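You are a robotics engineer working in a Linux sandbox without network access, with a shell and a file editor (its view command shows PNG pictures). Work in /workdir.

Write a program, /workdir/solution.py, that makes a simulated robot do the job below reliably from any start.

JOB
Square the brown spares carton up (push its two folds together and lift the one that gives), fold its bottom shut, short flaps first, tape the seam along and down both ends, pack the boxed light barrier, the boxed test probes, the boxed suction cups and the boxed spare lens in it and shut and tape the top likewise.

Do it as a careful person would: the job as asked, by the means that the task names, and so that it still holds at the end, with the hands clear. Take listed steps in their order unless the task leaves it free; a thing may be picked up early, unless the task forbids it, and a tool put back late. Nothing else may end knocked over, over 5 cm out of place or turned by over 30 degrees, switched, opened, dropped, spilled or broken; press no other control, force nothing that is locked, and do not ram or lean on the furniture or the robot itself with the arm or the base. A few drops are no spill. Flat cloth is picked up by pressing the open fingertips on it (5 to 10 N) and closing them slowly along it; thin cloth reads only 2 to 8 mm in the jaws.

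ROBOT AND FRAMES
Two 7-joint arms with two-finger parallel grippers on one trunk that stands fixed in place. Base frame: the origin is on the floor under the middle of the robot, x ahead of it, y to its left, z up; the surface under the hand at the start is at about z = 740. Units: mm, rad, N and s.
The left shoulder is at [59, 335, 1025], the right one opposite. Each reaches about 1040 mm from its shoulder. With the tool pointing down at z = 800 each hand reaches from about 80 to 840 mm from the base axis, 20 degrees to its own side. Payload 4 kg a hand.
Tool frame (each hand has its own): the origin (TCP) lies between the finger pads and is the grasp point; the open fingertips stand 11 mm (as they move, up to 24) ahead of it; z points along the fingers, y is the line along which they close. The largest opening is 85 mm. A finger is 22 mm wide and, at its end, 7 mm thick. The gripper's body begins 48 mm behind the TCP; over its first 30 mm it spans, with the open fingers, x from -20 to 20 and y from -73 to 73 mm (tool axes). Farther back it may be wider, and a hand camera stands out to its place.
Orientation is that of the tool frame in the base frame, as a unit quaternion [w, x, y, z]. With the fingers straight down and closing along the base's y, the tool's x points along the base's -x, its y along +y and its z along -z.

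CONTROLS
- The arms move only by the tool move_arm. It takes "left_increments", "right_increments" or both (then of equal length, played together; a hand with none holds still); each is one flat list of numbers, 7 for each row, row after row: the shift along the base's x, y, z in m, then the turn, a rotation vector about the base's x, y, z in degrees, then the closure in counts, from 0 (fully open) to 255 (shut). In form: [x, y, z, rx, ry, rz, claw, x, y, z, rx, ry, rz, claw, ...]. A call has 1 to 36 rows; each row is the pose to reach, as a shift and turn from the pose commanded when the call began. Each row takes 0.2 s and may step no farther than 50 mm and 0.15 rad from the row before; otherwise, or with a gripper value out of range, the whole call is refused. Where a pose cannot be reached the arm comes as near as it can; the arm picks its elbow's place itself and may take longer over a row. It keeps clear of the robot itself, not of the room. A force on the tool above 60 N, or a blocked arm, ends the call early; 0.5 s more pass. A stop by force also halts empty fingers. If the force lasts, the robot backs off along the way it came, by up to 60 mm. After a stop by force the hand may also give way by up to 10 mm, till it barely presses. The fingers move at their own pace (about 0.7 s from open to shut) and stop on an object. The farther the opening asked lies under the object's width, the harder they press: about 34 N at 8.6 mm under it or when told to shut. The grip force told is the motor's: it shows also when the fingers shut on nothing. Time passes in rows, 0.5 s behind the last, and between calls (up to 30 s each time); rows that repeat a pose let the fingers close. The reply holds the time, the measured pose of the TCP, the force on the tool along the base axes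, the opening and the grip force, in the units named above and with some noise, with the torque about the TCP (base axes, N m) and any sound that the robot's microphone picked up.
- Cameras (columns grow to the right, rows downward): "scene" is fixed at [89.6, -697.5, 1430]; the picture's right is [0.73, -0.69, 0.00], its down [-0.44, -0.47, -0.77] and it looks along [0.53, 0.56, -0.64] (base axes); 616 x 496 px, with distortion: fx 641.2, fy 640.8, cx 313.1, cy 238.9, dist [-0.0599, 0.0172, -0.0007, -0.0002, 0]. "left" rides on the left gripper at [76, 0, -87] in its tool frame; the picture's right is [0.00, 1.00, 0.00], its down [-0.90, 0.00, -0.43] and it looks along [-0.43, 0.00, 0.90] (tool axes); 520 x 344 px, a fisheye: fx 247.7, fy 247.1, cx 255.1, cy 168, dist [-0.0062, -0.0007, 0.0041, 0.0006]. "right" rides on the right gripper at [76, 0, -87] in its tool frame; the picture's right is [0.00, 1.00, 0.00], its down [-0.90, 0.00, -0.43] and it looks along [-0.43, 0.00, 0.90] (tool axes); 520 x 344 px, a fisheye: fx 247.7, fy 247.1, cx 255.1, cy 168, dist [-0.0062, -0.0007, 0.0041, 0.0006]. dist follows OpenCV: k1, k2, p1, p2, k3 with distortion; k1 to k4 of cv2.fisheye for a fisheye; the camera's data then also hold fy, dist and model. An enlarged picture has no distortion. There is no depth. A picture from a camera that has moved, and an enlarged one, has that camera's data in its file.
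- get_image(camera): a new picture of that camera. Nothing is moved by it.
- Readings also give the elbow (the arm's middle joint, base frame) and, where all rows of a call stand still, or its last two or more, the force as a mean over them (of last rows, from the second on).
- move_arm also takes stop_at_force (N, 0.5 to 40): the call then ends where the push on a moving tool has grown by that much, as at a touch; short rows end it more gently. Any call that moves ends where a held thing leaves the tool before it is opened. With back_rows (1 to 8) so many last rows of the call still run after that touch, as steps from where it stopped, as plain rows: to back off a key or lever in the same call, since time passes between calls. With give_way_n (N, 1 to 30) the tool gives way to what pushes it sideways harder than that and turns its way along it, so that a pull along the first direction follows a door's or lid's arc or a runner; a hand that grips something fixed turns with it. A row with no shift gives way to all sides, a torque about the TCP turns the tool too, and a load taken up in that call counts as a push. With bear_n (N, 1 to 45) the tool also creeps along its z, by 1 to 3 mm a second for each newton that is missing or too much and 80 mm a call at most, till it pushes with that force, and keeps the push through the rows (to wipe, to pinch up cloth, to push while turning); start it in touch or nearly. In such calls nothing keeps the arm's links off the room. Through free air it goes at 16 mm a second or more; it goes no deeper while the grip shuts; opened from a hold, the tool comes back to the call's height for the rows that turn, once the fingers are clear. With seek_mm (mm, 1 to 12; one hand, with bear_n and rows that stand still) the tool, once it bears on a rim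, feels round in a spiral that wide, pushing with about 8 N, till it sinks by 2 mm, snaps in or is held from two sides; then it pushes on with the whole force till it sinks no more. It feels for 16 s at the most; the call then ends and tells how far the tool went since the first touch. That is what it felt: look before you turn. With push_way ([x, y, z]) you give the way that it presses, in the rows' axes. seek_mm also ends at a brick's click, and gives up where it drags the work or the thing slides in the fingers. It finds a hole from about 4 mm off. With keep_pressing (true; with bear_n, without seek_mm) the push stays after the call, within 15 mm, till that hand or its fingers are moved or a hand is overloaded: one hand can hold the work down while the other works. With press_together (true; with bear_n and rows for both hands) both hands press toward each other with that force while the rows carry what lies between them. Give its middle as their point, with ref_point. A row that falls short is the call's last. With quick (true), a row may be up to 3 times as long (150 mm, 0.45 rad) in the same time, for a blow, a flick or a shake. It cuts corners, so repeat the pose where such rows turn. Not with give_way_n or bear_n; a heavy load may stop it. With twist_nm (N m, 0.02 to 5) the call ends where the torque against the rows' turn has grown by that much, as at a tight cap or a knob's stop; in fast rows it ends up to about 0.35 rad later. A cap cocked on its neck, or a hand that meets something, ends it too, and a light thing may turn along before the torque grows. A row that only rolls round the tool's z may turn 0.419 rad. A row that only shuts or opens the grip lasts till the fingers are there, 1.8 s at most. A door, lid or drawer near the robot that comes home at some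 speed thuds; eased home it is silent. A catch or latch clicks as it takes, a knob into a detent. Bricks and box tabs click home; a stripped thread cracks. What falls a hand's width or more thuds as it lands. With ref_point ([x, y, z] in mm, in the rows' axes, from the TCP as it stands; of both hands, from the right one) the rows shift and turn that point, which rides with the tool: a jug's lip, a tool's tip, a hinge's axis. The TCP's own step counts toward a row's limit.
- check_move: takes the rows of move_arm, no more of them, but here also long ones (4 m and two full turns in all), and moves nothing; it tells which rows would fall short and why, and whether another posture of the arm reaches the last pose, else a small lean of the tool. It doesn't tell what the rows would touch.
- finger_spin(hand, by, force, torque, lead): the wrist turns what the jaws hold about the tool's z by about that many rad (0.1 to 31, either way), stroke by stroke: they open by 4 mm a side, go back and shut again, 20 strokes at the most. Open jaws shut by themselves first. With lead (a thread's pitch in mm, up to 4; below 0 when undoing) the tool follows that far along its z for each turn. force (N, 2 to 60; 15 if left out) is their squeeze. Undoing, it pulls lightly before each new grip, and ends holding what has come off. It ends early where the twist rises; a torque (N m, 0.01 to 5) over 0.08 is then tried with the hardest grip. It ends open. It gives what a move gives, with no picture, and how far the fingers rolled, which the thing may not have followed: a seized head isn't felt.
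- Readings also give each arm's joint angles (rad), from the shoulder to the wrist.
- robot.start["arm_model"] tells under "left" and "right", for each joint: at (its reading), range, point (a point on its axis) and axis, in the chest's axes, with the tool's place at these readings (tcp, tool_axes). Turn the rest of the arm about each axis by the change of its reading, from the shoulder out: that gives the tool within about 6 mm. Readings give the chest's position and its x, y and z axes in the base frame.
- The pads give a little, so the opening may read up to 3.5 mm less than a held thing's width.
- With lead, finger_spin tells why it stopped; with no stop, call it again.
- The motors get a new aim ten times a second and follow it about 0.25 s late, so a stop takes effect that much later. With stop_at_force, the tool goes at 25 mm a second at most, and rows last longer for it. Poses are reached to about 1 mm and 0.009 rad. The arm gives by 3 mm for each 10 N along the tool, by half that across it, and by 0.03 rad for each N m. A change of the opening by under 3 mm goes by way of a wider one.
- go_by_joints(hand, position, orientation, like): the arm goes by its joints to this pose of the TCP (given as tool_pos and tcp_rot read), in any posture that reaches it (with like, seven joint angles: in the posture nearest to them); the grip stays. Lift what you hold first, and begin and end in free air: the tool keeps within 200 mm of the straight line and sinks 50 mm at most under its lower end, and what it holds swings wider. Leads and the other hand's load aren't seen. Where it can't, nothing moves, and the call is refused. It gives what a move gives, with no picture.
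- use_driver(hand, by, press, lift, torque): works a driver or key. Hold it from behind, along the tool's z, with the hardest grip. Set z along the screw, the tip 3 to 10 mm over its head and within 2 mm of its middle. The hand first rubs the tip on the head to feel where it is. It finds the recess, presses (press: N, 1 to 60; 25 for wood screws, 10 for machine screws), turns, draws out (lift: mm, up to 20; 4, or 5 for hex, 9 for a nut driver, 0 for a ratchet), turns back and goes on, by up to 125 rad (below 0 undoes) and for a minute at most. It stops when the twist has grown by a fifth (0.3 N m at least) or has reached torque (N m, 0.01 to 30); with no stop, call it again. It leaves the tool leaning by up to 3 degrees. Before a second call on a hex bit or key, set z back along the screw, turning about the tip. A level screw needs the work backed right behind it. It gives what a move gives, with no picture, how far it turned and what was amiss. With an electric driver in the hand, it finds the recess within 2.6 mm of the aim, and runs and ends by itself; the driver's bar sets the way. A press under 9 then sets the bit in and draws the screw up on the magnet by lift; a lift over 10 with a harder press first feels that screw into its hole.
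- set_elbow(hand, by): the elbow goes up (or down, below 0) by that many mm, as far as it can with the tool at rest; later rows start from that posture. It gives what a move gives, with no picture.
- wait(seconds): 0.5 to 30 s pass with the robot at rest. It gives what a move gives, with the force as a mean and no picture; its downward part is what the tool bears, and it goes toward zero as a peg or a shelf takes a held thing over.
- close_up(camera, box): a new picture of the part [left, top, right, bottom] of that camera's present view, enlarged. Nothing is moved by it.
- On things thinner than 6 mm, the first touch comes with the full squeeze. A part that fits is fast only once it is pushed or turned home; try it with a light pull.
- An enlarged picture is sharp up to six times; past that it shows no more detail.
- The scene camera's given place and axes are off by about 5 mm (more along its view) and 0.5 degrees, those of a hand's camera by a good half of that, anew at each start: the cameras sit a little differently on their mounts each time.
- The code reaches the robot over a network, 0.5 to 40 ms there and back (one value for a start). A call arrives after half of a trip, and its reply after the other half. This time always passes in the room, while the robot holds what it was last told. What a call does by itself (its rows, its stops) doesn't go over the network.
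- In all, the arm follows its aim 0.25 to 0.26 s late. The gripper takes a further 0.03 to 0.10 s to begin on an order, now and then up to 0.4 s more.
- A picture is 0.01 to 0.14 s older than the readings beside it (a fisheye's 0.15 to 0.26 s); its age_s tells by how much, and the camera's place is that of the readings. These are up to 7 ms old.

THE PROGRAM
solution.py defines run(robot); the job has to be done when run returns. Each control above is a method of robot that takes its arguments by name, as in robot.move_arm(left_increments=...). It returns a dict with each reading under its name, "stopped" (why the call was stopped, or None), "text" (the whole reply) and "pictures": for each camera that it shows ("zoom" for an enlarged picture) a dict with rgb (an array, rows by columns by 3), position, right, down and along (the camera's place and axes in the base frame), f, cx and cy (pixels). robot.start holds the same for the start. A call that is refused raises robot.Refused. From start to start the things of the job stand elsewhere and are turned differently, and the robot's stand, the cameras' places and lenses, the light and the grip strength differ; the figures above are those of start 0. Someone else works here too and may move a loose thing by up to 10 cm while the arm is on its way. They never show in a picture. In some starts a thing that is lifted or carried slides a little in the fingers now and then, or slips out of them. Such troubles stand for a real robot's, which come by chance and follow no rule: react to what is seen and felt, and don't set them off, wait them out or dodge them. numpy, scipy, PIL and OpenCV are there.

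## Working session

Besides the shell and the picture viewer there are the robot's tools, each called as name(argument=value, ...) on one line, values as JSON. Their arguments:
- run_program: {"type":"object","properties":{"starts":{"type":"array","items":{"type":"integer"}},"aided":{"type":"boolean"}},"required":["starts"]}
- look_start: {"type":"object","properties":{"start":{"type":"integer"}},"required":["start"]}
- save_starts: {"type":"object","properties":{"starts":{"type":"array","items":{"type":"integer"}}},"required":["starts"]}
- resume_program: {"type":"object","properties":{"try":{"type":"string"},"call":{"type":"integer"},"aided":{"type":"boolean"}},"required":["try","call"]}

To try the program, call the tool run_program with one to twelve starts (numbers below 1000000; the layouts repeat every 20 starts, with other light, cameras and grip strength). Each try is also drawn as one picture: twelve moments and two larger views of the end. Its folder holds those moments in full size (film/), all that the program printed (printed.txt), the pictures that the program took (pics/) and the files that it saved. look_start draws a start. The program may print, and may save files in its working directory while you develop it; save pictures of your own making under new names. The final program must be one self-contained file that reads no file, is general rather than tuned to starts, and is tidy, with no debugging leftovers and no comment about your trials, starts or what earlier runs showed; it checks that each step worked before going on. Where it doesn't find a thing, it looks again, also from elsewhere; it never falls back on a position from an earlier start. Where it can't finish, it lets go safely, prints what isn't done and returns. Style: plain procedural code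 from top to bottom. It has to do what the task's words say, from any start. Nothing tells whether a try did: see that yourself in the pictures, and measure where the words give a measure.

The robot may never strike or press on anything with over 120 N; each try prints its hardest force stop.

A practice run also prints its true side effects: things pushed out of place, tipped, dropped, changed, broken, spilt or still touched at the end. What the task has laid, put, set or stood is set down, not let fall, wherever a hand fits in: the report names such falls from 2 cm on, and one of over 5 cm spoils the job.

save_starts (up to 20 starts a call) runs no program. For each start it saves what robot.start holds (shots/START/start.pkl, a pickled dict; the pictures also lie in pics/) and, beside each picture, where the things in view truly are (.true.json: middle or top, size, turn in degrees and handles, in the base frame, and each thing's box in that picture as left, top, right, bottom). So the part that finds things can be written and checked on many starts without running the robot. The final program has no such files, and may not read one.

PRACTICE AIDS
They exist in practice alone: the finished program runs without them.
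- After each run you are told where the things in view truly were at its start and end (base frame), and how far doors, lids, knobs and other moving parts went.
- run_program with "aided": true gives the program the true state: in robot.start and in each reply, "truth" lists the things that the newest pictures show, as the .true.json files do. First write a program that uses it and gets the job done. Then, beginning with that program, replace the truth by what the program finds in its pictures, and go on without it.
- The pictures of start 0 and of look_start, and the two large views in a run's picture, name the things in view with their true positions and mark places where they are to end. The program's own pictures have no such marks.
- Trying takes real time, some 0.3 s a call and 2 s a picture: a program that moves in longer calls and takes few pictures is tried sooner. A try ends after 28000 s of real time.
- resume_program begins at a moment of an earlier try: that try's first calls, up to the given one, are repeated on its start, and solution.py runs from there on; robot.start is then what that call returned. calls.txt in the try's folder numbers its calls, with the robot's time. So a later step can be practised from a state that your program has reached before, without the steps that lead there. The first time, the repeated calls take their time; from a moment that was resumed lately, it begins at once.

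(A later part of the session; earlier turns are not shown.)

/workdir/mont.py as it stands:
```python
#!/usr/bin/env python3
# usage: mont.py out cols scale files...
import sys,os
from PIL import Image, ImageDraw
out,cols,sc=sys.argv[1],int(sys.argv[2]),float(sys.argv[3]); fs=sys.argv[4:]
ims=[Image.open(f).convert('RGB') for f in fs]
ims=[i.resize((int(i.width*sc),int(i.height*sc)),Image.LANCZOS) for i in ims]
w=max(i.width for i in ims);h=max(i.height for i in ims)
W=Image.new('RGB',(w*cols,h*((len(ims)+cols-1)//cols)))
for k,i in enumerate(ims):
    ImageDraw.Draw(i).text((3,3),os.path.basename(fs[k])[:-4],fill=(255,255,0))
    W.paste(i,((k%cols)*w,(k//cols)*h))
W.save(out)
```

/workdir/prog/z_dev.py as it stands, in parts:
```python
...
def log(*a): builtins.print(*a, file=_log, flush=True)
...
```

run_program(starts=[4,24,44,64], aided=true)

```text
start 4: the program crashed; ended at 97 s after 48 calls; force stops 0; side effects: sp carton left bottom is still touched; sp carton right bottom is still touched; picture: runs/039_start4/film.png
truly, at the start (base frame, mm): brown spares carton middle [453.0, -171.0, 742.0], turned -79.0 degrees; boxed light barrier middle [315.0, 10.0, 756.0], turned -53.0 degrees; brown spares carton inside top [409.0, -180.0, 813.0], turned -79.0 degrees; boxed test probes middle [457.0, 158.0, 753.0], turned 103.0 degrees; boxed suction cups middle [507.0, 37.0, 757.0], turned -11.0 degrees; boxed spare lens middle [637.0, 83.0, 760.0], turned -53.0 degrees; brown spares carton back wall middle [479.0, -309.0, 751.0], turned to 178.0 degrees (shut 90.0, open 0.0); brown spares carton back top flap middle [564.0, -292.0, 751.0], turned to 0.0 degrees (shut 90.0, open 0.0); brown spares carton back bottom flap middle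 [394.0, -325.0, 751.0], turned to 0.0 degrees (shut 90.0, open 0.0); brown spares carton left wall middle [447.0, -142.0, 748.0], turned to 2.0 degrees (shut 90.0, open 0.0); brown spares carton front top flap middle [537.0, -155.0, 742.0], turned to 0.0 degrees (shut 90.0, open 0.0); brown spares carton left top flap middle [528.0, -126.0, 748.0], turned to 0.0 degrees (shut 90.0, open 0.0); brown spares carton front bottom flap middle [368.0, -188.0, 742.0], turned to 0.0 degrees (shut 90.0, open 0.0); brown spares carton left bottom flap middle [366.0, -157.0, 748.0], turned to 0.0 degrees (shut 90.0, open 0.0); leaflet middle [764.0, -337.0, 873.0], turned -87.0 degrees; cream tape roll middle [330.0, 260.0, 764.0], turned -90.0 degrees
truly, at the end (base frame, mm): brown spares carton middle [392.0, -191.0, 861.0], turned -67.0 degrees; boxed light barrier middle [315.0, 11.0, 756.0], turned -53.0 degrees; brown spares carton inside top [458.0, -163.0, 906.0], turned -67.0 degrees; boxed test probes middle [457.0, 158.0, 753.0], turned 103.0 degrees; boxed suction cups middle [507.0, 37.0, 757.0], turned -11.0 degrees; boxed spare lens middle [637.0, 83.0, 760.0], turned -53.0 degrees; brown spares carton left bottom flap middle [432.0, -102.0, 906.0], turned to 93.4 degrees (shut 90.0, open 0.0); brown spares carton front bottom flap middle [392.0, -191.0, 948.0], turned to 0.2 degrees (shut 90.0, open 0.0); brown spares carton right bottom flap middle [484.0, -224.0, 907.0], turned to 92.5 degrees (shut 90.0, open 0.0); brown spares carton back bottom flap middle [524.0, -136.0, 948.0], turned to 0.0 degrees (shut 90.0, open 0.0); brown spares carton back wall middle [524.0, -136.0, 861.0], turned to 90.4 degrees (shut 90.0, open 0.0); brown spares carton left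 wall middle [418.0, -69.0, 861.0], turned to 89.6 degrees (shut 90.0, open 0.0); brown spares carton right wall middle [498.0, -257.0, 861.0], turned to 89.6 degrees (shut 90.0, open 0.0); brown spares carton front top flap middle [392.0, -191.0, 775.0], turned to -0.1 degrees (shut 90.0, open 0.0); brown spares carton back top flap middle [524.0, -136.0, 775.0], turned to 1.3 degrees (shut 90.0, open 0.0); brown spares carton left top flap middle [418.0, -69.0, 779.0], turned to -0.0 degrees (shut 90.0, open 0.0)
truly, parts that move: brown spares carton back wall turns from 90 (shut) to 0 (open) degrees: 178 at the start, 62.6 to 178 on the way, 90.4 at the end; brown spares carton back top flap turns from 90 (shut) to 0 (open) degrees: 0 at the start, -0.2 to 1.4 on the way, 1.3 at the end; brown spares carton back bottom flap turns from 90 (shut) to 0 (open) degrees: 0 at the start, 0 to 0 on the way, 0 at the end; brown spares carton left wall turns from 90 (shut) to 0 (open) degrees: 2 at the start, 2 to 117.4 on the way, 89.6 at the end; brown spares carton front top flap turns from 90 (shut) to 0 (open) degrees: 0 at the start, -0.5 to 1.4 on the way, -0.1 at the end; brown spares carton left top flap turns from 90 (shut) to 0 (open) degrees: 0 at the start, 0 to 0 on the way, -0 at the end; brown spares carton front bottom flap turns from 90 (shut) to 0 (open) degrees: 0 at the start, 0 to 0.2 on the way, 0.2 at the end; brown spares carton left bottom flap turns from 90 (shut) to 0 (open) degrees: 0 at the start, 0 to 93.4 on the way, 93.4 at the end
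Traceback (most recent call last):
  File "solution.py", line 608, in run
    fold_flaps(K); joints()
    ~~~~~~~~~~^^^
  File "solution.py", line 424, in fold_flaps
    move([at(0, 10, 25) @ left_on_short(95), at(0, 70, 35) @ left_on_short(95)], frame=carton, step=[10, 30])
    ~~~~^^^^^^^^^^^^^^^^^^^^^^^^^^^^^^^^^^^^^^^^^^^^^^^^^^^^^^^^^^^^^^^^^^^^^^^^^^^^^^^^^^^^^^^^^^^^^^^^^^^^^
  File "solution.py", line 175, in move
    raise Failure(stop)
<run_path>.Failure: left hand out of reach, approached as far as the arm can: row 1 (row 1: joint 4, 5 at its end (1 is at the shoulder); short by 4.0 mm and 0.017 rad)

start 24: the program ran to its end; ended at 200 s after 102 calls; force stops 0; side effects: none; picture: runs/039_start24/film.png
truly, at the start (base frame, mm): brown spares carton middle [453.0, -171.0, 742.0], turned -79.0 degrees; boxed light barrier middle [315.0, 10.0, 756.0], turned -53.0 degrees; brown spares carton inside top [409.0, -180.0, 813.0], turned -79.0 degrees; boxed test probes middle [457.0, 158.0, 753.0], turned 103.0 degrees; boxed suction cups middle [507.0, 38.0, 757.0], turned -11.0 degrees; boxed spare lens middle [637.0, 83.0, 760.0], turned -53.0 degrees; brown spares carton back wall middle [479.0, -308.0, 751.0], turned to 178.0 degrees (shut 90.0, open 0.0); brown spares carton back top flap middle [564.0, -292.0, 751.0], turned to 0.0 degrees (shut 90.0, open 0.0); brown spares carton right wall middle [485.0, -338.0, 744.0], turned to 2.0 degrees (shut 90.0, open 0.0); brown spares carton back bottom flap middle [394.0, -325.0, 751.0], turned to 0.0 degrees (shut 90.0, open 0.0); brown spares carton right top flap middle [566.0, -322.0, 744.0], turned to -0.0 degrees (shut 90.0, open 0.0); brown spares carton left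 wall middle [447.0, -141.0, 748.0], turned to 2.0 degrees (shut 90.0, open 0.0); brown spares carton right bottom flap middle [404.0, -354.0, 744.0], turned to -0.0 degrees (shut 90.0, open 0.0); brown spares carton front top flap middle [537.0, -155.0, 742.0], turned to 0.0 degrees (shut 90.0, open 0.0); brown spares carton left top flap middle [528.0, -126.0, 748.0], turned to 0.0 degrees (shut 90.0, open 0.0); brown spares carton front bottom flap middle [368.0, -187.0, 742.0], turned to 0.0 degrees (shut 90.0, open 0.0)
truly, at the end (base frame, mm): brown spares carton middle [399.0, -229.0, 861.0], turned -66.0 degrees; boxed light barrier middle [315.0, 10.0, 756.0], turned -53.0 degrees; brown spares carton inside top [465.0, -199.0, 906.0], turned -66.0 degrees; boxed test probes middle [457.0, 158.0, 753.0], turned 103.0 degrees; boxed spare lens middle [637.0, 83.0, 760.0], turned -53.0 degrees; red tape gun middle [442.0, -568.0, 769.0], turned 9.0 degrees; brown tape roll middle [360.0, -760.0, 764.0], turned -90.0 degrees; brown tape roll middle [580.0, -760.0, 764.0], turned -90.0 degrees; brown spares carton back bottom flap middle [499.0, -187.0, 912.0], turned to 90.3 degrees (shut 90.0, open 0.0); brown spares carton right wall middle [507.0, -293.0, 861.0], turned to 89.0 degrees (shut 90.0, open 0.0); brown spares carton right bottom flap middle [493.0, -260.0, 908.0], turned to 89.9 degrees (shut 90.0, open 0.0); brown spares carton back wall middle [531.0, -172.0, 861.0], turned to 91.0 degrees (shut 90.0, open 0.0); brown spares carton front bottom flap middle [432.0, -214.0, 912.0], turned to 90.2 degrees (shut 90.0, open 0.0); brown spares carton right top flap middle [507.0, -293.0, 779.0], turned to -0.0 degrees (shut 90.0, open 0.0); cream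 tape roll middle [600.0, 250.0, 764.0], turned -90.0 degrees; brown spares carton front top flap middle [399.0, -229.0, 775.0], turned to 0.0 degrees (shut 90.0, open 0.0)
truly, parts that move: brown spares carton back wall turns from 90 (shut) to 0 (open) degrees: 178 at the start, 54.5 to 178 on the way, 91 at the end; brown spares carton back top flap turns from 90 (shut) to 0 (open) degrees: 0 at the start, -0.1 to 2.6 on the way, 1.4 at the end; brown spares carton right wall turns from 90 (shut) to 0 (open) degrees: 2 at the start, 2 to 125.5 on the way, 89 at the end; brown spares carton back bottom flap turns from 90 (shut) to 0 (open) degrees: 0 at the start, 0 to 90.3 on the way, 90.3 at the end; brown spares carton right top flap turns from 90 (shut) to 0 (open) degrees: -0 at the start, -0 to -0 on the way, -0 at the end; brown spares carton left wall turns from 90 (shut) to 0 (open) degrees: 2 at the start, 2 to 125.5 on the way, 89 at the end; brown spares carton right bottom flap turns from 90 (shut) to 0 (open) degrees: -0 at the start, -0 to 92.7 on the way, 89.9 at the end; brown spares carton front top flap turns from 90 (shut) to 0 (open) degrees: 0 at the start, -2 to 0.9 on the way, 0 at the end

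start 44: the program ran to its end; ended at 195 s after 102 calls; force stops 0; side effects: none; picture: runs/039_start44/film.png
truly, at the start (base frame, mm): brown spares carton middle [453.0, -171.0, 742.0], turned -79.0 degrees; boxed light barrier middle [315.0, 10.0, 756.0], turned -53.0 degrees; brown spares carton inside top [409.0, -180.0, 813.0], turned -79.0 degrees; boxed test probes middle [457.0, 158.0, 753.0], turned 103.0 degrees; boxed suction cups middle [507.0, 38.0, 757.0], turned -11.0 degrees; boxed spare lens middle [637.0, 83.0, 760.0], turned -53.0 degrees; cream tape roll middle [600.0, 250.0, 764.0], turned -90.0 degrees; brown spares carton back top flap middle [564.0, -292.0, 751.0], turned to 0.0 degrees (shut 90.0, open 0.0); brown spares carton back wall middle [479.0, -308.0, 751.0], turned to 178.0 degrees (shut 90.0, open 0.0); brown spares carton right wall middle [485.0, -338.0, 744.0], turned to 2.0 degrees (shut 90.0, open 0.0); leaflet middle [764.0, -337.0, 873.0], turned -87.0 degrees; brown spares carton right bottom flap middle [404.0, -354.0, 744.0], turned to -0.0 degrees (shut 90.0, open 0.0); brown spares carton back bottom flap middle [394.0, -325.0, 751.0], turned to 0.0 degrees (shut 90.0, open 0.0); cream tape roll middle [330.0, 260.0, 764.0], turned -90.0 degrees; red tape gun middle [439.0, -566.0, 769.0], turned 10.0 degrees; brown spares carton front top flap middle [537.0, -155.0, 742.0], turned to 0.0 degrees (shut 90.0, open 0.0)
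truly, at the end (base frame, mm): brown spares carton middle [393.0, -222.0, 861.0], turned -74.0 degrees; boxed light barrier middle [314.0, 12.0, 756.0], turned -53.0 degrees; brown spares carton inside top [462.0, -203.0, 906.0], turned -74.0 degrees; boxed test probes middle [457.0, 158.0, 753.0], turned 103.0 degrees; boxed suction cups middle [507.0, 38.0, 757.0], turned -11.0 degrees; boxed spare lens middle [637.0, 83.0, 760.0], turned -53.0 degrees; red tape gun middle [442.0, -566.0, 769.0], turned 9.0 degrees; brown tape roll middle [360.0, -760.0, 764.0], turned -90.0 degrees; brown spares carton right wall middle [490.0, -302.0, 861.0], turned to 89.3 degrees (shut 90.0, open 0.0); brown spares carton back bottom flap middle [497.0, -195.0, 912.0], turned to 90.3 degrees (shut 90.0, open 0.0); brown tape roll middle [580.0, -760.0, 764.0], turned -90.0 degrees; brown spares carton right bottom flap middle [480.0, -268.0, 908.0], turned to 90.0 degrees (shut 90.0, open 0.0); brown spares carton back wall middle [532.0, -185.0, 861.0], turned to 90.7 degrees (shut 90.0, open 0.0); brown spares carton front bottom flap middle [427.0, -213.0, 912.0], turned to 90.3 degrees (shut 90.0, open 0.0); brown spares carton right top flap middle [489.0, -302.0, 779.0], turned to -0.0 degrees (shut 90.0, open 0.0); cream tape roll middle [600.0, 250.0, 764.0], turned -90.0 degrees
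truly, parts that move: brown spares carton back top flap turns from 90 (shut) to 0 (open) degrees: 0 at the start, 0 to 3.5 on the way, 0.7 at the end; brown spares carton back wall turns from 90 (shut) to 0 (open) degrees: 178 at the start, 52.6 to 178 on the way, 90.7 at the end; brown spares carton right wall turns from 90 (shut) to 0 (open) degrees: 2 at the start, 2 to 127.4 on the way, 89.3 at the end; brown spares carton right bottom flap turns from 90 (shut) to 0 (open) degrees: -0 at the start, -0 to 94.1 on the way, 90 at the end; brown spares carton back bottom flap turns from 90 (shut) to 0 (open) degrees: 0 at the start, 0 to 90.3 on the way, 90.3 at the end; brown spares carton front top flap turns from 90 (shut) to 0 (open) degrees: 0 at the start, -3.3 to 4.4 on the way, -0.4 at the end; brown spares carton left wall turns from 90 (shut) to 0 (open) degrees: 2 at the start, 2 to 127.4 on the way, 89.3 at the end; brown spares carton left top flap turns from 90 (shut) to 0 (open) degrees: 0 at the start, 0 to 0 on the way, -0 at the end

start 64: the program ran to its end; ended at 202 s after 104 calls; force stops 0; side effects: none; picture: runs/039_start64/film.png
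truly, at the start (base frame, mm): brown spares carton middle [453.0, -171.0, 742.0], turned -79.0 degrees; boxed light barrier middle [315.0, 10.0, 756.0], turned -53.0 degrees; brown spares carton inside top [409.0, -180.0, 813.0], turned -79.0 degrees; boxed test probes middle [457.0, 158.0, 753.0], turned 103.0 degrees; boxed suction cups middle [507.0, 37.0, 757.0], turned -11.0 degrees; boxed spare lens middle [637.0, 83.0, 760.0], turned -53.0 degrees; brown spares carton back wall middle [479.0, -309.0, 751.0], turned to 178.0 degrees (shut 90.0, open 0.0); brown spares carton back top flap middle [564.0, -292.0, 751.0], turned to 0.0 degrees (shut 90.0, open 0.0); brown spares carton right wall middle [485.0, -338.0, 744.0], turned to 2.0 degrees (shut 90.0, open 0.0); brown spares carton back bottom flap middle [394.0, -325.0, 751.0], turned to 0.0 degrees (shut 90.0, open 0.0); brown spares carton left wall middle [447.0, -142.0, 748.0], turned to 2.0 degrees (shut 90.0, open 0.0); brown spares carton right top flap middle [566.0, -323.0, 744.0], turned to -0.0 degrees (shut 90.0, open 0.0); brown spares carton front top flap middle [537.0, -155.0, 742.0], turned to 0.0 degrees (shut 90.0, open 0.0); brown spares carton right bottom flap middle [404.0, -354.0, 744.0], turned to -0.0 degrees (shut 90.0, open 0.0); brown spares carton left top flap middle [528.0, -126.0, 748.0], turned to 0.0 degrees (shut 90.0, open 0.0); brown spares carton front bottom flap middle [368.0, -188.0, 742.0], turned to 0.0 degrees (shut 90.0, open 0.0)
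truly, at the end (base frame, mm): brown spares carton middle [363.0, -272.0, 861.0], turned -82.0 degrees; boxed light barrier middle [314.0, 12.0, 756.0], turned -53.0 degrees; boxed test probes middle [457.0, 158.0, 753.0], turned 103.0 degrees; boxed suction cups middle [507.0, 37.0, 757.0], turned -11.0 degrees; boxed spare lens middle [637.0, 83.0, 760.0], turned -53.0 degrees; red tape gun middle [448.0, -563.0, 769.0], turned 10.0 degrees; brown spares carton right wall middle [448.0, -366.0, 861.0], turned to 87.4 degrees (shut 90.0, open 0.0); brown spares carton right bottom flap middle [445.0, -330.0, 909.0], turned to 88.5 degrees (shut 90.0, open 0.0); brown tape roll middle [360.0, -760.0, 764.0], turned -90.0 degrees; brown spares carton right top flap middle [448.0, -366.0, 779.0], turned to -0.1 degrees (shut 90.0, open 0.0); brown spares carton front bottom flap middle [391.0, -268.0, 934.0], turned to 52.4 degrees (shut 90.0, open 0.0); brown tape roll middle [580.0, -760.0, 764.0], turned -90.0 degrees; brown spares carton back bottom flap middle [480.0, -262.0, 936.0], turned to 47.6 degrees (shut 90.0, open 0.0); brown spares carton left bottom flap middle [424.0, -200.0, 909.0], turned to 88.6 degrees (shut 90.0, open 0.0); brown spares carton left wall middle [420.0, -164.0, 861.0], turned to 87.4 degrees (shut 90.0, open 0.0); brown spares carton back wall middle [506.0, -258.0, 861.0], turned to 92.6 degrees (shut 90.0, open 0.0)
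truly, parts that move: brown spares carton back wall turns from 90 (shut) to 0 (open) degrees: 178 at the start, 54 to 178 on the way, 92.6 at the end; brown spares carton back top flap turns from 90 (shut) to 0 (open) degrees: 0 at the start, -0.1 to 2.2 on the way, 0.4 at the end; brown spares carton right wall turns from 90 (shut) to 0 (open) degrees: 2 at the start, 2 to 126 on the way, 87.4 at the end; brown spares carton back bottom flap turns from 90 (shut) to 0 (open) degrees: 0 at the start, 0 to 83.2 on the way, 47.6 at the end; brown spares carton left wall turns from 90 (shut) to 0 (open) degrees: 2 at the start, 2 to 126 on the way, 87.4 at the end; brown spares carton right top flap turns from 90 (shut) to 0 (open) degrees: -0 at the start, -0.2 to -0 on the way, -0.1 at the end; brown spares carton front top flap turns from 90 (shut) to 0 (open) degrees: 0 at the start, -0.9 to 4.9 on the way, 1 at the end; brown spares carton right bottom flap turns from 90 (shut) to 0 (open) degrees: -0 at the start, -0 to 91.3 on the way, 88.5 at the end
```

```bash
cd /workdir && cat > res.sh <<'E'
#!/bin/bash
# usage: [R=run] [S=start] [T=tail] [G=grep] res.sh [npics cols scale] : logs of a run (default the last)
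cd /workdir; n=${R:+$(printf %03d $R)}; n=${n:-$(ls runs | tail -1 | cut -c1-3)}
for d in $(ls -d runs/${n}_start${S:-*}); do
echo "=== $d $(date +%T) $(tail -1 $d/calls.txt)"; cat $d/log.txt 2>/dev/null | grep -E "${G:-.}" | tail -n ${T:-200} | sed -E 's/ +/ /g; s/\[ /[/g' | cut -c1-${W:-200}; tail -n 1 $d/printed.txt | cut -c1-300
done
[ -n "$1" ] && ./mont.py v/a.png ${2:-3} ${3:-0.8} $(ls $d/pics/*.png | tail -$1)
true
E
G='^(VAR|alone|look|shorts|held|steady|last|cut|off|free|end|elbow|middle|left off|   touch|   stop|   true)' ./res.sh
```

```text
=== runs/039_start24 05:42:03 102 200.3 s get_image
 stop: stopped in row 1 (right hand): the force on the tool changed by as much as was asked; the commanded pose now lies on the row's line, as far along as the tool got F [0. 1.3 0.5] [1. -0.8 2.2]
 touch [-0.8 0.9 -7. ]
alone t29 #12 [452, -170, 742] -80.0 0 bb=0 bt=0 bw=83.9 fb=0.1 ft=0.9 lb=0 lw=96.1 rb=-0 rt=-0 rw=96.1 F [0.2 0. 0.1] [-4.3 0.6 20.4] w 62 57 
 stop: stopped in row 9 (right hand): the held thing left the tool; the commanded pose is now the measured one F [0.4 -0.1 -0.2] [0.3 -0.5 1.3]
look t41 #18 [454, -158, 742] -81.0 0 bb=0 bt=0 bw=102.3 lb=0 lt=0 lw=77.7 rb=-0 rt=-0 rw=77.7 F [0.7 0.4 -0.2] [-0.4 -0.4 0.2] w 62 85 
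VARIANT 0
look t78 #40 [388, -214, 861] -67.0 90 bb=0 bt=1.1 bw=91.3 fb=0.1 ft=-0.3 lb=-0 lt=-0 lw=88.7 rb=-0 rw=88.7 F [-0.4 0.2 0.2] [-0.3 0.7 0.9] w 54 85 
 true carton [454.4 -187.5 861.5] 23.0 88.7
shorts t90 #45 [395, -230, 861] -66.0 90 bb=0 bt=0.8 bw=91.6 fb=0.1 ft=0.1 lb=92.7 lt=-0 lw=88.4 rb=91.8 rw=88.4 F [0.1 -0.4 1.5] [0.5 -1.6 5.3] w 60 86 
held t117 #60 [399, -227, 861] -66.0 90 bb=89.3 bt=2.6 bw=91 fb=90 ft=-1.9 lb=89.7 lt=-0 lw=89 rb=89.7 rw=89 F [-1.4 0.2 13.4] [0.1 0.5 -0.2] w 56 85 
 true carton [464.8 -199. 861.5] 24.0 89.0
middle t156 #77 [400, -227, 861] -66.0 90 bb=90.1 bt=2.6 bw=91 fb=90.3 ft=-2 lb=90 lt=-0 lw=89 rb=90 F [-0.7 -1.5 11.8] [0.1 -0.9 6.5] w 56 22 {'rip': 5}
left off t159 #79 [399, -227, 861] -66.0 90 bb=90.1 bt=1.6 bw=91 fb=90.3 lb=90 lt=-0 lw=89 rb=90 rw=89 F [0.1 -0.7 -0.4] [0.7 -1.4 7. ] w 60 22 
end t163 #81 [398, -228, 861] -66.0 90 bb=90.1 bt=1 bw=91 fb=90.3 lb=90 lt=-0 lw=89 rb=90 rw=89 F [0.1 0. 0.1] [0.1 -1.4 2.8] w 60 22 {'rip': 2}
elbow t167 #83 [398, -228, 861] -66.0 90 bb=90.1 bt=0.9 bw=91 fb=90.3 lb=90 lt=-0 lw=89 rb=90 rw=89 F [0.9 -0.3 -0.4] [0. 0. 4.1] w 60 22 {'rip': 1}
steady t170 #86 [398, -228, 861] -66.0 90 bb=90.2 bt=0.5 bw=91 fb=90.3 ft=0.1 rb=90 rt=-0 rw=89 F [-1.4 2.6 9.7] [-0.3 -0.3 3.2] w 61 22 
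last wall t180 #90 [398, -229, 861] -66.0 90 bb=90.3 bt=0.6 bw=91 fb=90.3 lb=89.9 lw=89 rb=89.9 rt=-0 rw=89 F [0.3 -0.6 8.7] [-0.6 3. -4.2] w 60 22 {'rip': 2}
cut -40 t182 #92 [398, -230, 861] -66.0 90 bb=90.3 bt=0.6 bw=91 fb=90.3 lb=89.9 lw=89 rb=89.9 rt=-0 rw=89 F [-0.3 -0.4 8.5] [-0.1 2.9 -4.1] w 60 22 {'snap': 1}
off t185 #95 [398, -230, 861] -66.0 90 bb=90.3 bt=0.6 bw=91 fb=90.3 lb=89.9 lt=-0 lw=89 rb=89.9 rt=-0 rw=89 F [0.7 0.6 9.8] [-0.2 0.5 -4.8] w 60 22 
free t188 #97 [399, -229, 861] -66.0 90 bb=90.3 bt=1.4 bw=91 fb=90.2 lb=89.9 lt=-0 lw=89 rb=89.9 rw=89 F [-0.1 0.1 1.1] [-0.6 -1.7 -4.7] w 66 22 
 stop: stopped in row 7 (right hand): the force on the tool changed by as much as was asked; the commanded pose now lies on the row's line, as far along as the tool got F [-0.2 0.5 -0.1] [0. 0.4 -2.5]
=== runs/039_start4 05:42:03 48 97.2 s move_arm
 stop: stopped in row 1 (right hand): the force on the tool changed by as much as was asked; the commanded pose now lies on the row's line, as far along as the tool got F [-0.7 1.9 0.7] [-0.2 -0.8 1.5
 touch [1.4 0.3 -6.6]
alone t30 #12 [450, -169, 742] -80.0 0 bb=0 bt=0 bw=85 fb=0.2 ft=1.4 lb=0 lt=0 lw=95 rb=-0 rw=95 F [0.9 0.3 0.2] [-5. 0. 20.6] w 62 58 
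 stop: stopped in row 8 (right hand): the held thing left the tool; the commanded pose is now the measured one F [0.3 -0.4 -0.4] [2. 2.9 6.6]
look t41 #18 [461, -168, 742] -84.0 0 bb=0 bt=0 bw=102.5 lb=0.4 lt=0 lw=77.5 rb=-0 rt=-0 rw=77.5 F [-0.3 1.1 -0.3] [-0.6 1. -0.4] w 62 85 
VARIANT 1
look t81 #40 [384, -176, 861] -67.0 90 bb=0 bt=1.4 bw=91.7 fb=0.2 ft=-0.3 lb=0.4 lt=-0 lw=88.3 rb=-0 rw=88.3 F [-0.2 -0.1 0. ] [0.1 0.3 -0.1] w 54 85 
 true carton [450.6 -150. 861.5] 23.0 88.3
shorts t94 #45 [391, -191, 861] -67.0 90 bb=0 bt=0.9 bw=90.4 fb=0.2 ft=0.2 lb=93.3 lt=-0 lw=89.6 rb=92.1 rw=89.6 F [0.7 -1.8 2. ] [-0.6 -0.8 4.6] w 61 86 
 stop: left hand out of reach, approached as far as the arm can: row 6 (row 6: joint 4 at its end (1 is at the shoulder); short by 8.0 mm and 0.0 rad) F [-0.4 -0.2 0.8] [0.1 -0.9 4.8]
 stop: left hand out of reach, approached as far as the arm can: row 1 (row 1: joint 4, 5 at its end (1 is at the shoulder); short by 5.0 mm and 0.0 rad) F [0.4 -0.5 -0.3] [-0.6 -0.4 5.8]
 stop: left hand out of reach, approached as far as the arm can: row 1 (row 1: joint 4, 5 at its end (1 is at the shoulder); short by 4.0 mm and 0.017 rad) F [-0.9 0.6 -0.5] [-0.5 -0.8 5. ]
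<run_path>.Failure: left hand out of reach, approached as far as the arm can: row 1 (row 1: joint 4, 5 at its end (1 is at the shoulder); short by 4.0 mm and 0.017 rad)
=== runs/039_start44 05:42:03 102 195.2 s get_image
 stop: stopped in row 1 (right hand): the force on the tool changed by as much as was asked; the commanded pose now lies on the row's line, as far along as the tool got F [0.4 1.3 0.3] [-0.7 -0.7 2.8]
 touch [1.1 0.2 -5.8]
alone t26 #12 [448, -173, 745] -82.0 4 bb=0 bt=0 bw=83.6 fb=0.3 ft=4.4 lb=0 lw=96.4 rb=-0 rt=-0 rw=96.4 F [0.1 1. -0.3] [-7.3 -1.5 23.2] w 62 58 
 stop: stopped in row 11 (right hand): the held thing left the tool; the commanded pose is now the measured one F [0.1 0.4 -0.6] [0. 0.2 1.2]
look t37 #18 [457, -160, 742] -89.0 0 bb=0 bt=0 bw=103.4 lb=1.3 lt=0 lw=76.6 rb=-0 rt=-0 rw=76.6 F [0. -0.3 1.4] [0.4 0.2 0.5] w 62 85 
VARIANT 3
look t74 #40 [385, -205, 861] -76.0 90 bb=0 bt=0.6 bw=92.3 fb=0.3 ft=0.1 lb=1.2 lt=0 lw=87.7 rb=-0 rw=87.7 F [0.5 0.1 0.2] [-0.2 0.3 -0.5] w 53 85 
 true carton [455.1 -190.4 861.5] 14.0 87.7
shorts t85 #45 [392, -225, 861] -76.0 90 bb=0 bt=0.3 bw=90.9 fb=0.3 ft=0.4 lb=94.1 lt=-0 lw=89.1 rb=92.8 rw=89.1 F [0.2 -1.1 2.4] [0.5 -1.4 5. ] w 60 86 
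held t111 #60 [397, -223, 861] -75.0 90 bb=90 bt=3.4 bw=90.7 fb=90.3 ft=-3.2 lb=90 lt=-0 lw=89.3 rb=90 rw=89.3 F [-2.9 2.3 16.3] [-0.6 1.1 0. ] w 56 85 
 true carton [466.3 -205.3 861.5] 15.0 89.3
middle t150 #77 [397, -223, 861] -75.0 90 bb=90.3 bt=3.5 bw=90.7 fb=90.3 ft=-3.3 lb=90 lt=-0 lw=89.3 rb=90 F [-1.4 0.3 16.4] [-0.2 -2.1 5.2] w 56 22 {'rip': 5}
left off t154 #79 [396, -223, 861] -75.0 90 bb=90.3 bt=2.4 bw=90.7 fb=90.3 lb=90 lt=-0 lw=89.3 rb=90 rw=89.3 F [0.5 0. 0.4] [-0.7 -1.4 5.1] w 60 22 
end t159 #81 [394, -224, 861] -75.0 90 bb=90.3 bt=0.8 bw=90.7 fb=90.3 lb=90 lt=-0 lw=89.3 rb=90 rw=89.3 F [0.4 -0.5 -0.6] [0.1 -1.1 2.7] w 60 22 {'rip': 3}
elbow t163 #83 [394, -224, 861] -75.0 90 bb=90.3 bt=0.4 bw=90.7 fb=90.3 lb=90 lt=-0 lw=89.3 rb=90 rw=89.3 F [0.2 0.1 -0.9] [-0.9 -0.1 1.9] w 60 22 
steady t166 #86 [394, -224, 861] -75.0 90 bb=90.3 bt=0.6 bw=90.7 fb=90.3 ft=-0.3 rb=90 rt=-0 rw=89.3 F [-0.4 2.1 11.6] [-0.6 -0.6 2.9] w 60 22 
last wall t175 #90 [395, -225, 861] -74.0 90 bb=90.3 bt=0.7 bw=90.7 fb=90.3 lb=90 lw=89.3 rb=90 rt=-0 rw=89.3 F [-0.2 -0.4 11.8] [-0.2 3.5 -3.9] w 60 22 {'rip': 2}
cut -40 t177 #92 [395, -225, 861] -74.0 90 bb=90.3 bt=0.7 bw=90.7 fb=90.3 lb=90 lw=89.3 rb=90 rt=-0 rw=89.3 F [-0.9 0.8 12.1] [0. 2.8 -3.2] w 60 22 {'snap': 1}
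off t179 #95 [395, -225, 861] -74.0 90 bb=90.3 bt=0.7 bw=90.7 fb=90.3 lb=90 lw=89.3 rb=90 rt=-0 rw=89.3 F [-0.5 0.4 11.5] [0.1 0.6 -4.3] w 60 22 
free t183 #97 [393, -222, 861] -74.0 90 bb=90.3 bw=90.7 fb=90.3 lb=90 lt=-0 lw=89.3 rb=90 rw=89.3 F [0.3 -0.2 -0.4] [0.2 0.1 -4.4] w 67 22 
 stop: stopped in row 7 (right hand): the force on the tool changed by as much as was asked; the commanded pose now lies on the row's line, as far along as the tool got F [-0.6 -0.2 -0.1] [-1.3 -0.1 -
=== runs/039_start64 05:42:03 104 201.5 s get_image
 stop: stopped in row 1 (right hand): the force on the tool changed by as much as was asked; the commanded pose now lies on the row's line, as far along as the tool got F [0.6 1.1 0.7] [0.5 -1.6 2. ]
 touch [1.3 -0.3 -5.1]
alone t28 #12 [446, -171, 746] -82.0 5 bb=0 bt=0 bw=84.8 fb=0.2 ft=4.9 lb=0 lw=95.2 rb=-0 rt=-0.2 rw=95.2 F [-0.8 -0.4 -0.4] [-5.2 -0.3 23.1] w 62 58 
 stop: stopped in row 10 (right hand): the held thing left the tool; the commanded pose is now the measured one F [-0.5 0.5 0.6] [0.3 0.5 1.4]
look t40 #18 [459, -163, 742] -88.0 0 bb=0 bt=0 bw=102.7 lb=1.2 lt=0 lw=77.3 rb=-0 rt=-0.2 rw=77.3 F [-0.9 1.2 0. ] [0. 0.7 0.3] w 62 85 
VARIANT 2
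 stop: stopped in row 13 (left hand): the held thing left the tool; the commanded pose is now the measured one F [-0.3 0.5 -0.3] [0.7 -0.5 -0.1]
look t80 #41 [384, -239, 861] -72.0 90 bb=0 bt=0.5 bw=91.5 fb=0.2 ft=-0.3 lb=1.2 lt=0 lw=88.5 rb=-0 rw=88.5 F [0.4 -0.6 0.4] [0.2 0.2 -1.3] w 54 85 
 true carton [452.6 -218.6 861.5] 18.0 88.5
shorts t91 #46 [393, -261, 861] -72.0 90 bb=0 bt=0.3 bw=90.4 fb=0.2 ft=-0.1 lb=90.9 lt=-0 lw=89.6 rb=90.6 rw=89.6 F [0.7 -0.8 2.8] [-0.8 1. 5.2] w 60 85 
held t117 #61 [394, -260, 861] -70.0 90 bb=81.9 bt=0.9 bw=91.7 fb=90.3 ft=-0.8 lb=90 lt=-0 lw=88.3 rb=90 rw=88.3 F [-2. 5.7 15.8] [0.6 -0.6 -0.4] w 57 85 
 true carton [461.9 -237.5 861.5] 20.0 88.3
 stop: stopped in row 5 (left hand): the held thing left the tool; the commanded pose is now the measured one F [-0.1 0.6 4.5] [0. -0.3 -0.3]
middle t156 #79 [377, -260, 861] -80.0 90 bb=72.4 bt=0.4 bw=89.5 fb=86.2 ft=0.7 lb=89.4 lt=-0 lw=90.5 rb=89.4 F [-1. 1.9 5.9] [0.3 -0.8 -2.6] w 54 22 {'rip': 2, 'snap': 1}
left off t159 #81 [375, -264, 861] -83.0 90 bb=47.4 bt=0.8 bw=92.8 fb=79.5 lb=89.4 lt=-0 lw=87.2 rb=88.5 rw=87.2 F [-0.7 0.6 0.6] [-0.9 -1.1 0.5] w 60 22 
end t163 #83 [380, -259, 861] -84.0 90 bb=47.3 bt=0.9 bw=92.7 fb=52.6 lb=88.7 lt=-0 lw=87.3 rb=88.5 rw=87.3 F [-0.1 0. 0.2] [0.2 -0.7 -4.2] w 60 22 
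elbow t167 #85 [380, -259, 861] -84.0 90 bb=47.3 bt=0.9 bw=92.7 fb=52.6 lb=88.7 lt=-0 lw=87.3 rb=88.5 rw=87.3 F [0. -0.5 0. ] [-0.2 0.1 -5.1] w 60 22 
steady t170 #88 [371, -273, 861] -83.0 90 bb=82.2 bt=2 bw=92.8 fb=52.5 ft=0.4 lb=88.8 lt=-0 lw=87.2 rb=89.5 rw=87.2 F [-1.6 1.6 6. ] [-0.3 -1.2 -4.5] w 61 22 
last wall t180 #92 [371, -273, 861] -83.0 90 bb=83.1 bt=2.2 bw=92.8 fb=52.5 ft=0.3 lb=88.9 lt=-0 lw=87.2 rb=89.5 rw=87.2 F [-0.3 0.5 5.7] [-0.3 0.5 -3.5] w 61 22 
cut -40 t182 #94 [371, -273, 861] -83.0 90 bb=83.1 bt=2.2 bw=92.8 fb=52.5 ft=0.3 lb=88.9 lt=-0 lw=87.2 rb=89.5 rw=87.2 F [-0.8 -0.4 5.6] [0. -1.1 -4.6] w 61 22 
off t184 #97 [371, -273, 861] -83.0 90 bb=83.2 bt=2.2 bw=92.8 fb=52.5 ft=0.3 lb=88.9 lt=-0 lw=87.2 rb=89.5 rw=87.2 F [-1.1 0.6 6.2] [-0.1 -1. -4.6] w 61 22 
free t188 #99 [363, -272, 861] -82.0 90 bb=47.6 bw=92.6 fb=52.4 lb=88.6 lt=-0 lw=87.4 rb=88.5 F [0.8 0.1 -0.1] [0.2 0.7 -4.9] w 66 22 
```

```bash
cd /workdir && ls && cat prog/a_core.py
```

```text
__pycache__
mk.sh
mont.py
pics
prog
res.sh
runs
shots
solution.py
src
start0
t.py
v
variant.cnt
"""Squares the brown spares carton up, tapes its bottom, packs four boxes and tapes its top.

Poses are 4 x 4 matrices in mm. A carton's frame has its origin in the middle of the walls,
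y along the seam (to the robot's left), x away from the robot and z up.
"""

from types import SimpleNamespace

import cv2
import numpy as np
from scipy.optimize import minimize
from scipy.spatial.transform import Rotation

X, Y, Z = np.eye(3)
BASE = np.eye(4)
HANDS = ("left", "right")
TABLE = 740.0

rig = SimpleNamespace(robot=None, reply=None, aim={}, claw={}, sounds=[])


class Failure(Exception):
    """A step did not work."""


# ---------------------------------------------------------------- geometry

def unit(vector):
    vector = np.asarray(vector, float)
    return vector / np.linalg.norm(vector)


def sin(degrees):
    return np.sin(np.radians(degrees))


def cos(degrees):
    return np.cos(np.radians(degrees))


def at(x=0.0, y=0.0, z=0.0):
    pose = np.eye(4)
    pose[:3, 3] = x, y, z
    return pose


def rotated(rotation):
    pose = np.eye(4)
    pose[:3, :3] = rotation
    return pose


def turn(axis, degrees):
    return rotated(cv2.Rodrigues(unit(axis) * np.radians(degrees))[0])


def aimed(fingers, camera):
    """The tool's orientation with the fingers along one direction, the camera toward another."""
    z = unit(fingers)
    x = unit(camera - z * np.dot(camera, z))
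    return rotated(np.c_[x, np.cross(z, x), z])


def spot(pose):
    return pose[:3, 3].copy()


def heading(pose):
    return np.degrees(np.arctan2(pose[1, 0], pose[0, 0]))


def placed(pose, points):
    return np.asarray(points, float) @ pose[:3, :3].T + pose[:3, 3]


def rotation_between(first, second):
    return Rotation.from_matrix(second[:3, :3] @ first[:3, :3].T).as_rotvec()


def blend(first, second, share):
    rotation = Rotation.from_rotvec(share * rotation_between(first, second)).as_matrix()
    return at(*(spot(first) + share * (spot(second) - spot(first)))) @ rotated(rotation @ first[:3, :3])


def sweep(first, last, step):
    return np.linspace(first, last, int(np.ceil(abs(last - first) / step)) + 1)


# ---------------------------------------------------------------- the arms

def measured(hand):
    w, x, y, z = rig.reply[hand + "_tcp_rot"]
    return at(*rig.reply[hand + "_tool_pos"]) @ rotated(Rotation.from_quat([x, y, z, w]).as_matrix())


def force(hand):
    return np.array(rig.reply[hand + "_wrist_force"])


def opening(hand):
    return rig.reply[hand + "_grip_width"]


def set_opening(hand, width):
    """The fingers go to this width (mm) during the hand's next move."""
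    rig.claw[hand] = int(np.clip(round(3 * (85 - width)), 0, 255))


def take_reply(reply):
    rig.reply = reply
    for line in reply["text"].splitlines():
        if line.startswith("heard:"):
            rig.sounds += [sound.strip() for sound in line[6:].split(",")]


def connect(robot):
    rig.robot, rig.reply, rig.sounds = robot, robot.start, []
    for hand in HANDS:
        rig.aim[hand] = measured(hand)
        set_opening(hand, opening(hand))


def rows_between(first, second, step, swing):
    """Rows (a pose for each hand) that lead from one set of poses to another."""
    count = 1
    for hand in second:
        distance = np.linalg.norm(spot(second[hand]) - spot(first[hand]))
        angle = np.linalg.norm(rotation_between(first[hand], second[hand]))
        count = max(count, int(np.ceil(max(distance / step, angle / swing) - 1e-6)))
    return [{hand: blend(first[hand], second[hand], k / count) for hand in second}
            for k in range(1, count + 1)]


def send_rows(rows, options):
    """Plays up to 36 rows and returns how many of them were reached."""
    increments = {}
    for hand in rows[0]:
        start = rig.aim[hand]
        increments[hand + "_increments"] = [
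            float(value) for row in rows
            for value in (*(spot(row[hand]) - spot(start)) / 1000,
                          *np.degrees(rotation_between(start, row[hand])), rig.claw[hand])]
    take_reply(rig.robot.move_arm(**increments, **options))
    stop = rig.reply["stopped"] or "".join(
        line for line in rig.reply["text"].splitlines() if "out of reach" in line)
    for hand in rows[0]:
        rig.aim[hand] = measured(hand) if stop else rows[-1][hand]
    if stop: log('   stop:', stop[:170], 'F', force('left'), force('right'))  #dev
    return (int(stop.split("row ")[1].split()[0].strip(":,")) - 1, stop) if stop else (len(rows), "")


def move(left=None, right=None, frame=BASE, step=45.0, swing=0.14, touch=None):
    """Moves the hands together through poses given in a frame.

    step is the length of a row in mm, one for all poses or one for each. With touch (N) the
    move ends where the hand meets that force; whether it did is returned.
    """
    paths = {hand: np.reshape(poses, (-1, 4, 4))
             for hand, poses in zip(HANDS, (left, right)) if poses is not None}
    count = max(len(path) for path in paths.values())
    rows, last = [], rig.aim
    for index, length in enumerate(np.broadcast_to(step, count)):
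        goal = {hand: frame @ path[min(index, len(path) - 1)] for hand, path in paths.items()}
        rows += rows_between(last, goal, length, swing)
        last = goal
    setbacks = 0
    while rows:
        reached, stop = send_rows(rows[:36], {"stop_at_force": touch} if touch else {})
        rows = rows[reached:]
        if "as much as was asked" in stop:
            return True
        if stop:
            setbacks += 1
            if setbacks > 2 or not ("left the tool" in stop or "out of reach" in stop):
                raise Failure(stop)
            rows = rows_between(rig.aim, rows[0], 45.0, 0.14) + rows[1:]
    return False


def move_one(hand, poses, **options):
    return move(**{hand: poses}, **options)


def grip(hand, width):
    set_opening(hand, width)
    move_one(hand, rig.aim[hand])


def raise_elbow(hand):
    take_reply(rig.robot.set_elbow(hand=hand, by=400))
    if "out of reach" in rig.reply["text"]:
        rig.aim[hand] = measured(hand)


# The left arm's joints with all readings zero; the right arm is its mirror image.
JOINT_POINTS = np.array([[60, 330, 896.5], [60, 335.4, 1024.9], [60, 341.8, 1235.3], [60, 335.4, 1445.6],
                         [60, 329, 1654.1], [60, 328.9, 1760], [60, 328.7, 1927.4]])
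JOINT_AXES = np.array([-Z, Y, Z, Y, Z, Y, Z])
JOINT_LIMITS = np.array([3.054, 2.199, 3.054, 2.531, 3.054, 2.042, 3.054])


def side_of(hand):
    return 1 if hand == "left" else -1


def forward_kinematics(hand, angles):
    """The tool's pose, and each joint's point and axis."""
    side = side_of(hand)
    chain, points, axes = np.eye(4), [], []
    for point, axis, angle in zip(JOINT_POINTS * (1, side, 1), JOINT_AXES * (side, 1, side), angles):
        points.append(placed(chain, point))
        axes.append(chain[:3, :3] @ axis)
        chain = chain @ at(*point) @ turn(axis, np.degrees(angle)) @ at(*-point)
    return chain @ at(60, 328.7 * side, 2069.5) @ turn(Z, 180), np.array(points), np.array(axes)


def joints_after(hand, poses):
    """The joint angles that the arm would have after these poses, were there no limits."""
    angles = np.array(rig.reply[hand + "_joint angles"])
    last = rig.aim
    for pose in poses:
        for row in rows_between(last, {hand: pose}, 40.0, 0.15):
            for _ in range(2):
                tool, points, axes = forward_kinematics(hand, angles)
                error = np.r_[(spot(row[hand]) - spot(tool)) / 300, rotation_between(tool, row[hand])]
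                jacobian = np.r_[np.cross(axes, spot(tool) - points).T / 300, axes.T]
                angles += jacobian.T @ np.linalg.solve(jacobian @ jacobian.T + 0.003 * np.eye(6), error)
        last = {hand: pose}
    return angles


def roll_needed(hand, goal):
    """The roll (degrees) about the fingers that leads to the goal within the last joint's range."""
    start = rig.aim[hand]
    swing = Rotation.align_vectors([goal[:3, 2]], [start[:3, 2]])[0].as_matrix() @ start[:3, :3]
    roll = np.arctan2(goal[:3, 0] @ swing[:, 1], goal[:3, 0] @ swing[:, 0])
    last_joint = joints_after(hand, [at(*spot(goal)) @ rotated(swing)])[6]
    wanted = (last_joint + side_of(hand) * roll + np.pi) % (2 * np.pi) - np.pi
    return np.degrees(side_of(hand) * (wanted - last_joint))


def travel(left=None, right=None, frame=BASE):
    """Takes the hands through free air to any orientation: first a roll, then a straight move."""
    goals = {hand: frame @ pose for hand, pose in zip(HANDS, (left, right)) if pose is not None}
    rolls = {hand: roll_needed(hand, goal) for hand, goal in goals.items()}
    count = int(np.ceil(max(abs(roll) for roll in rolls.values()) / 23))
    if count > 2:
        move(**{hand: [rig.aim[hand] @ turn(Z, roll * k / count) for k in range(1, count + 1)]
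                for hand, roll in rolls.items()}, swing=0.41)
    move(**goals)
```

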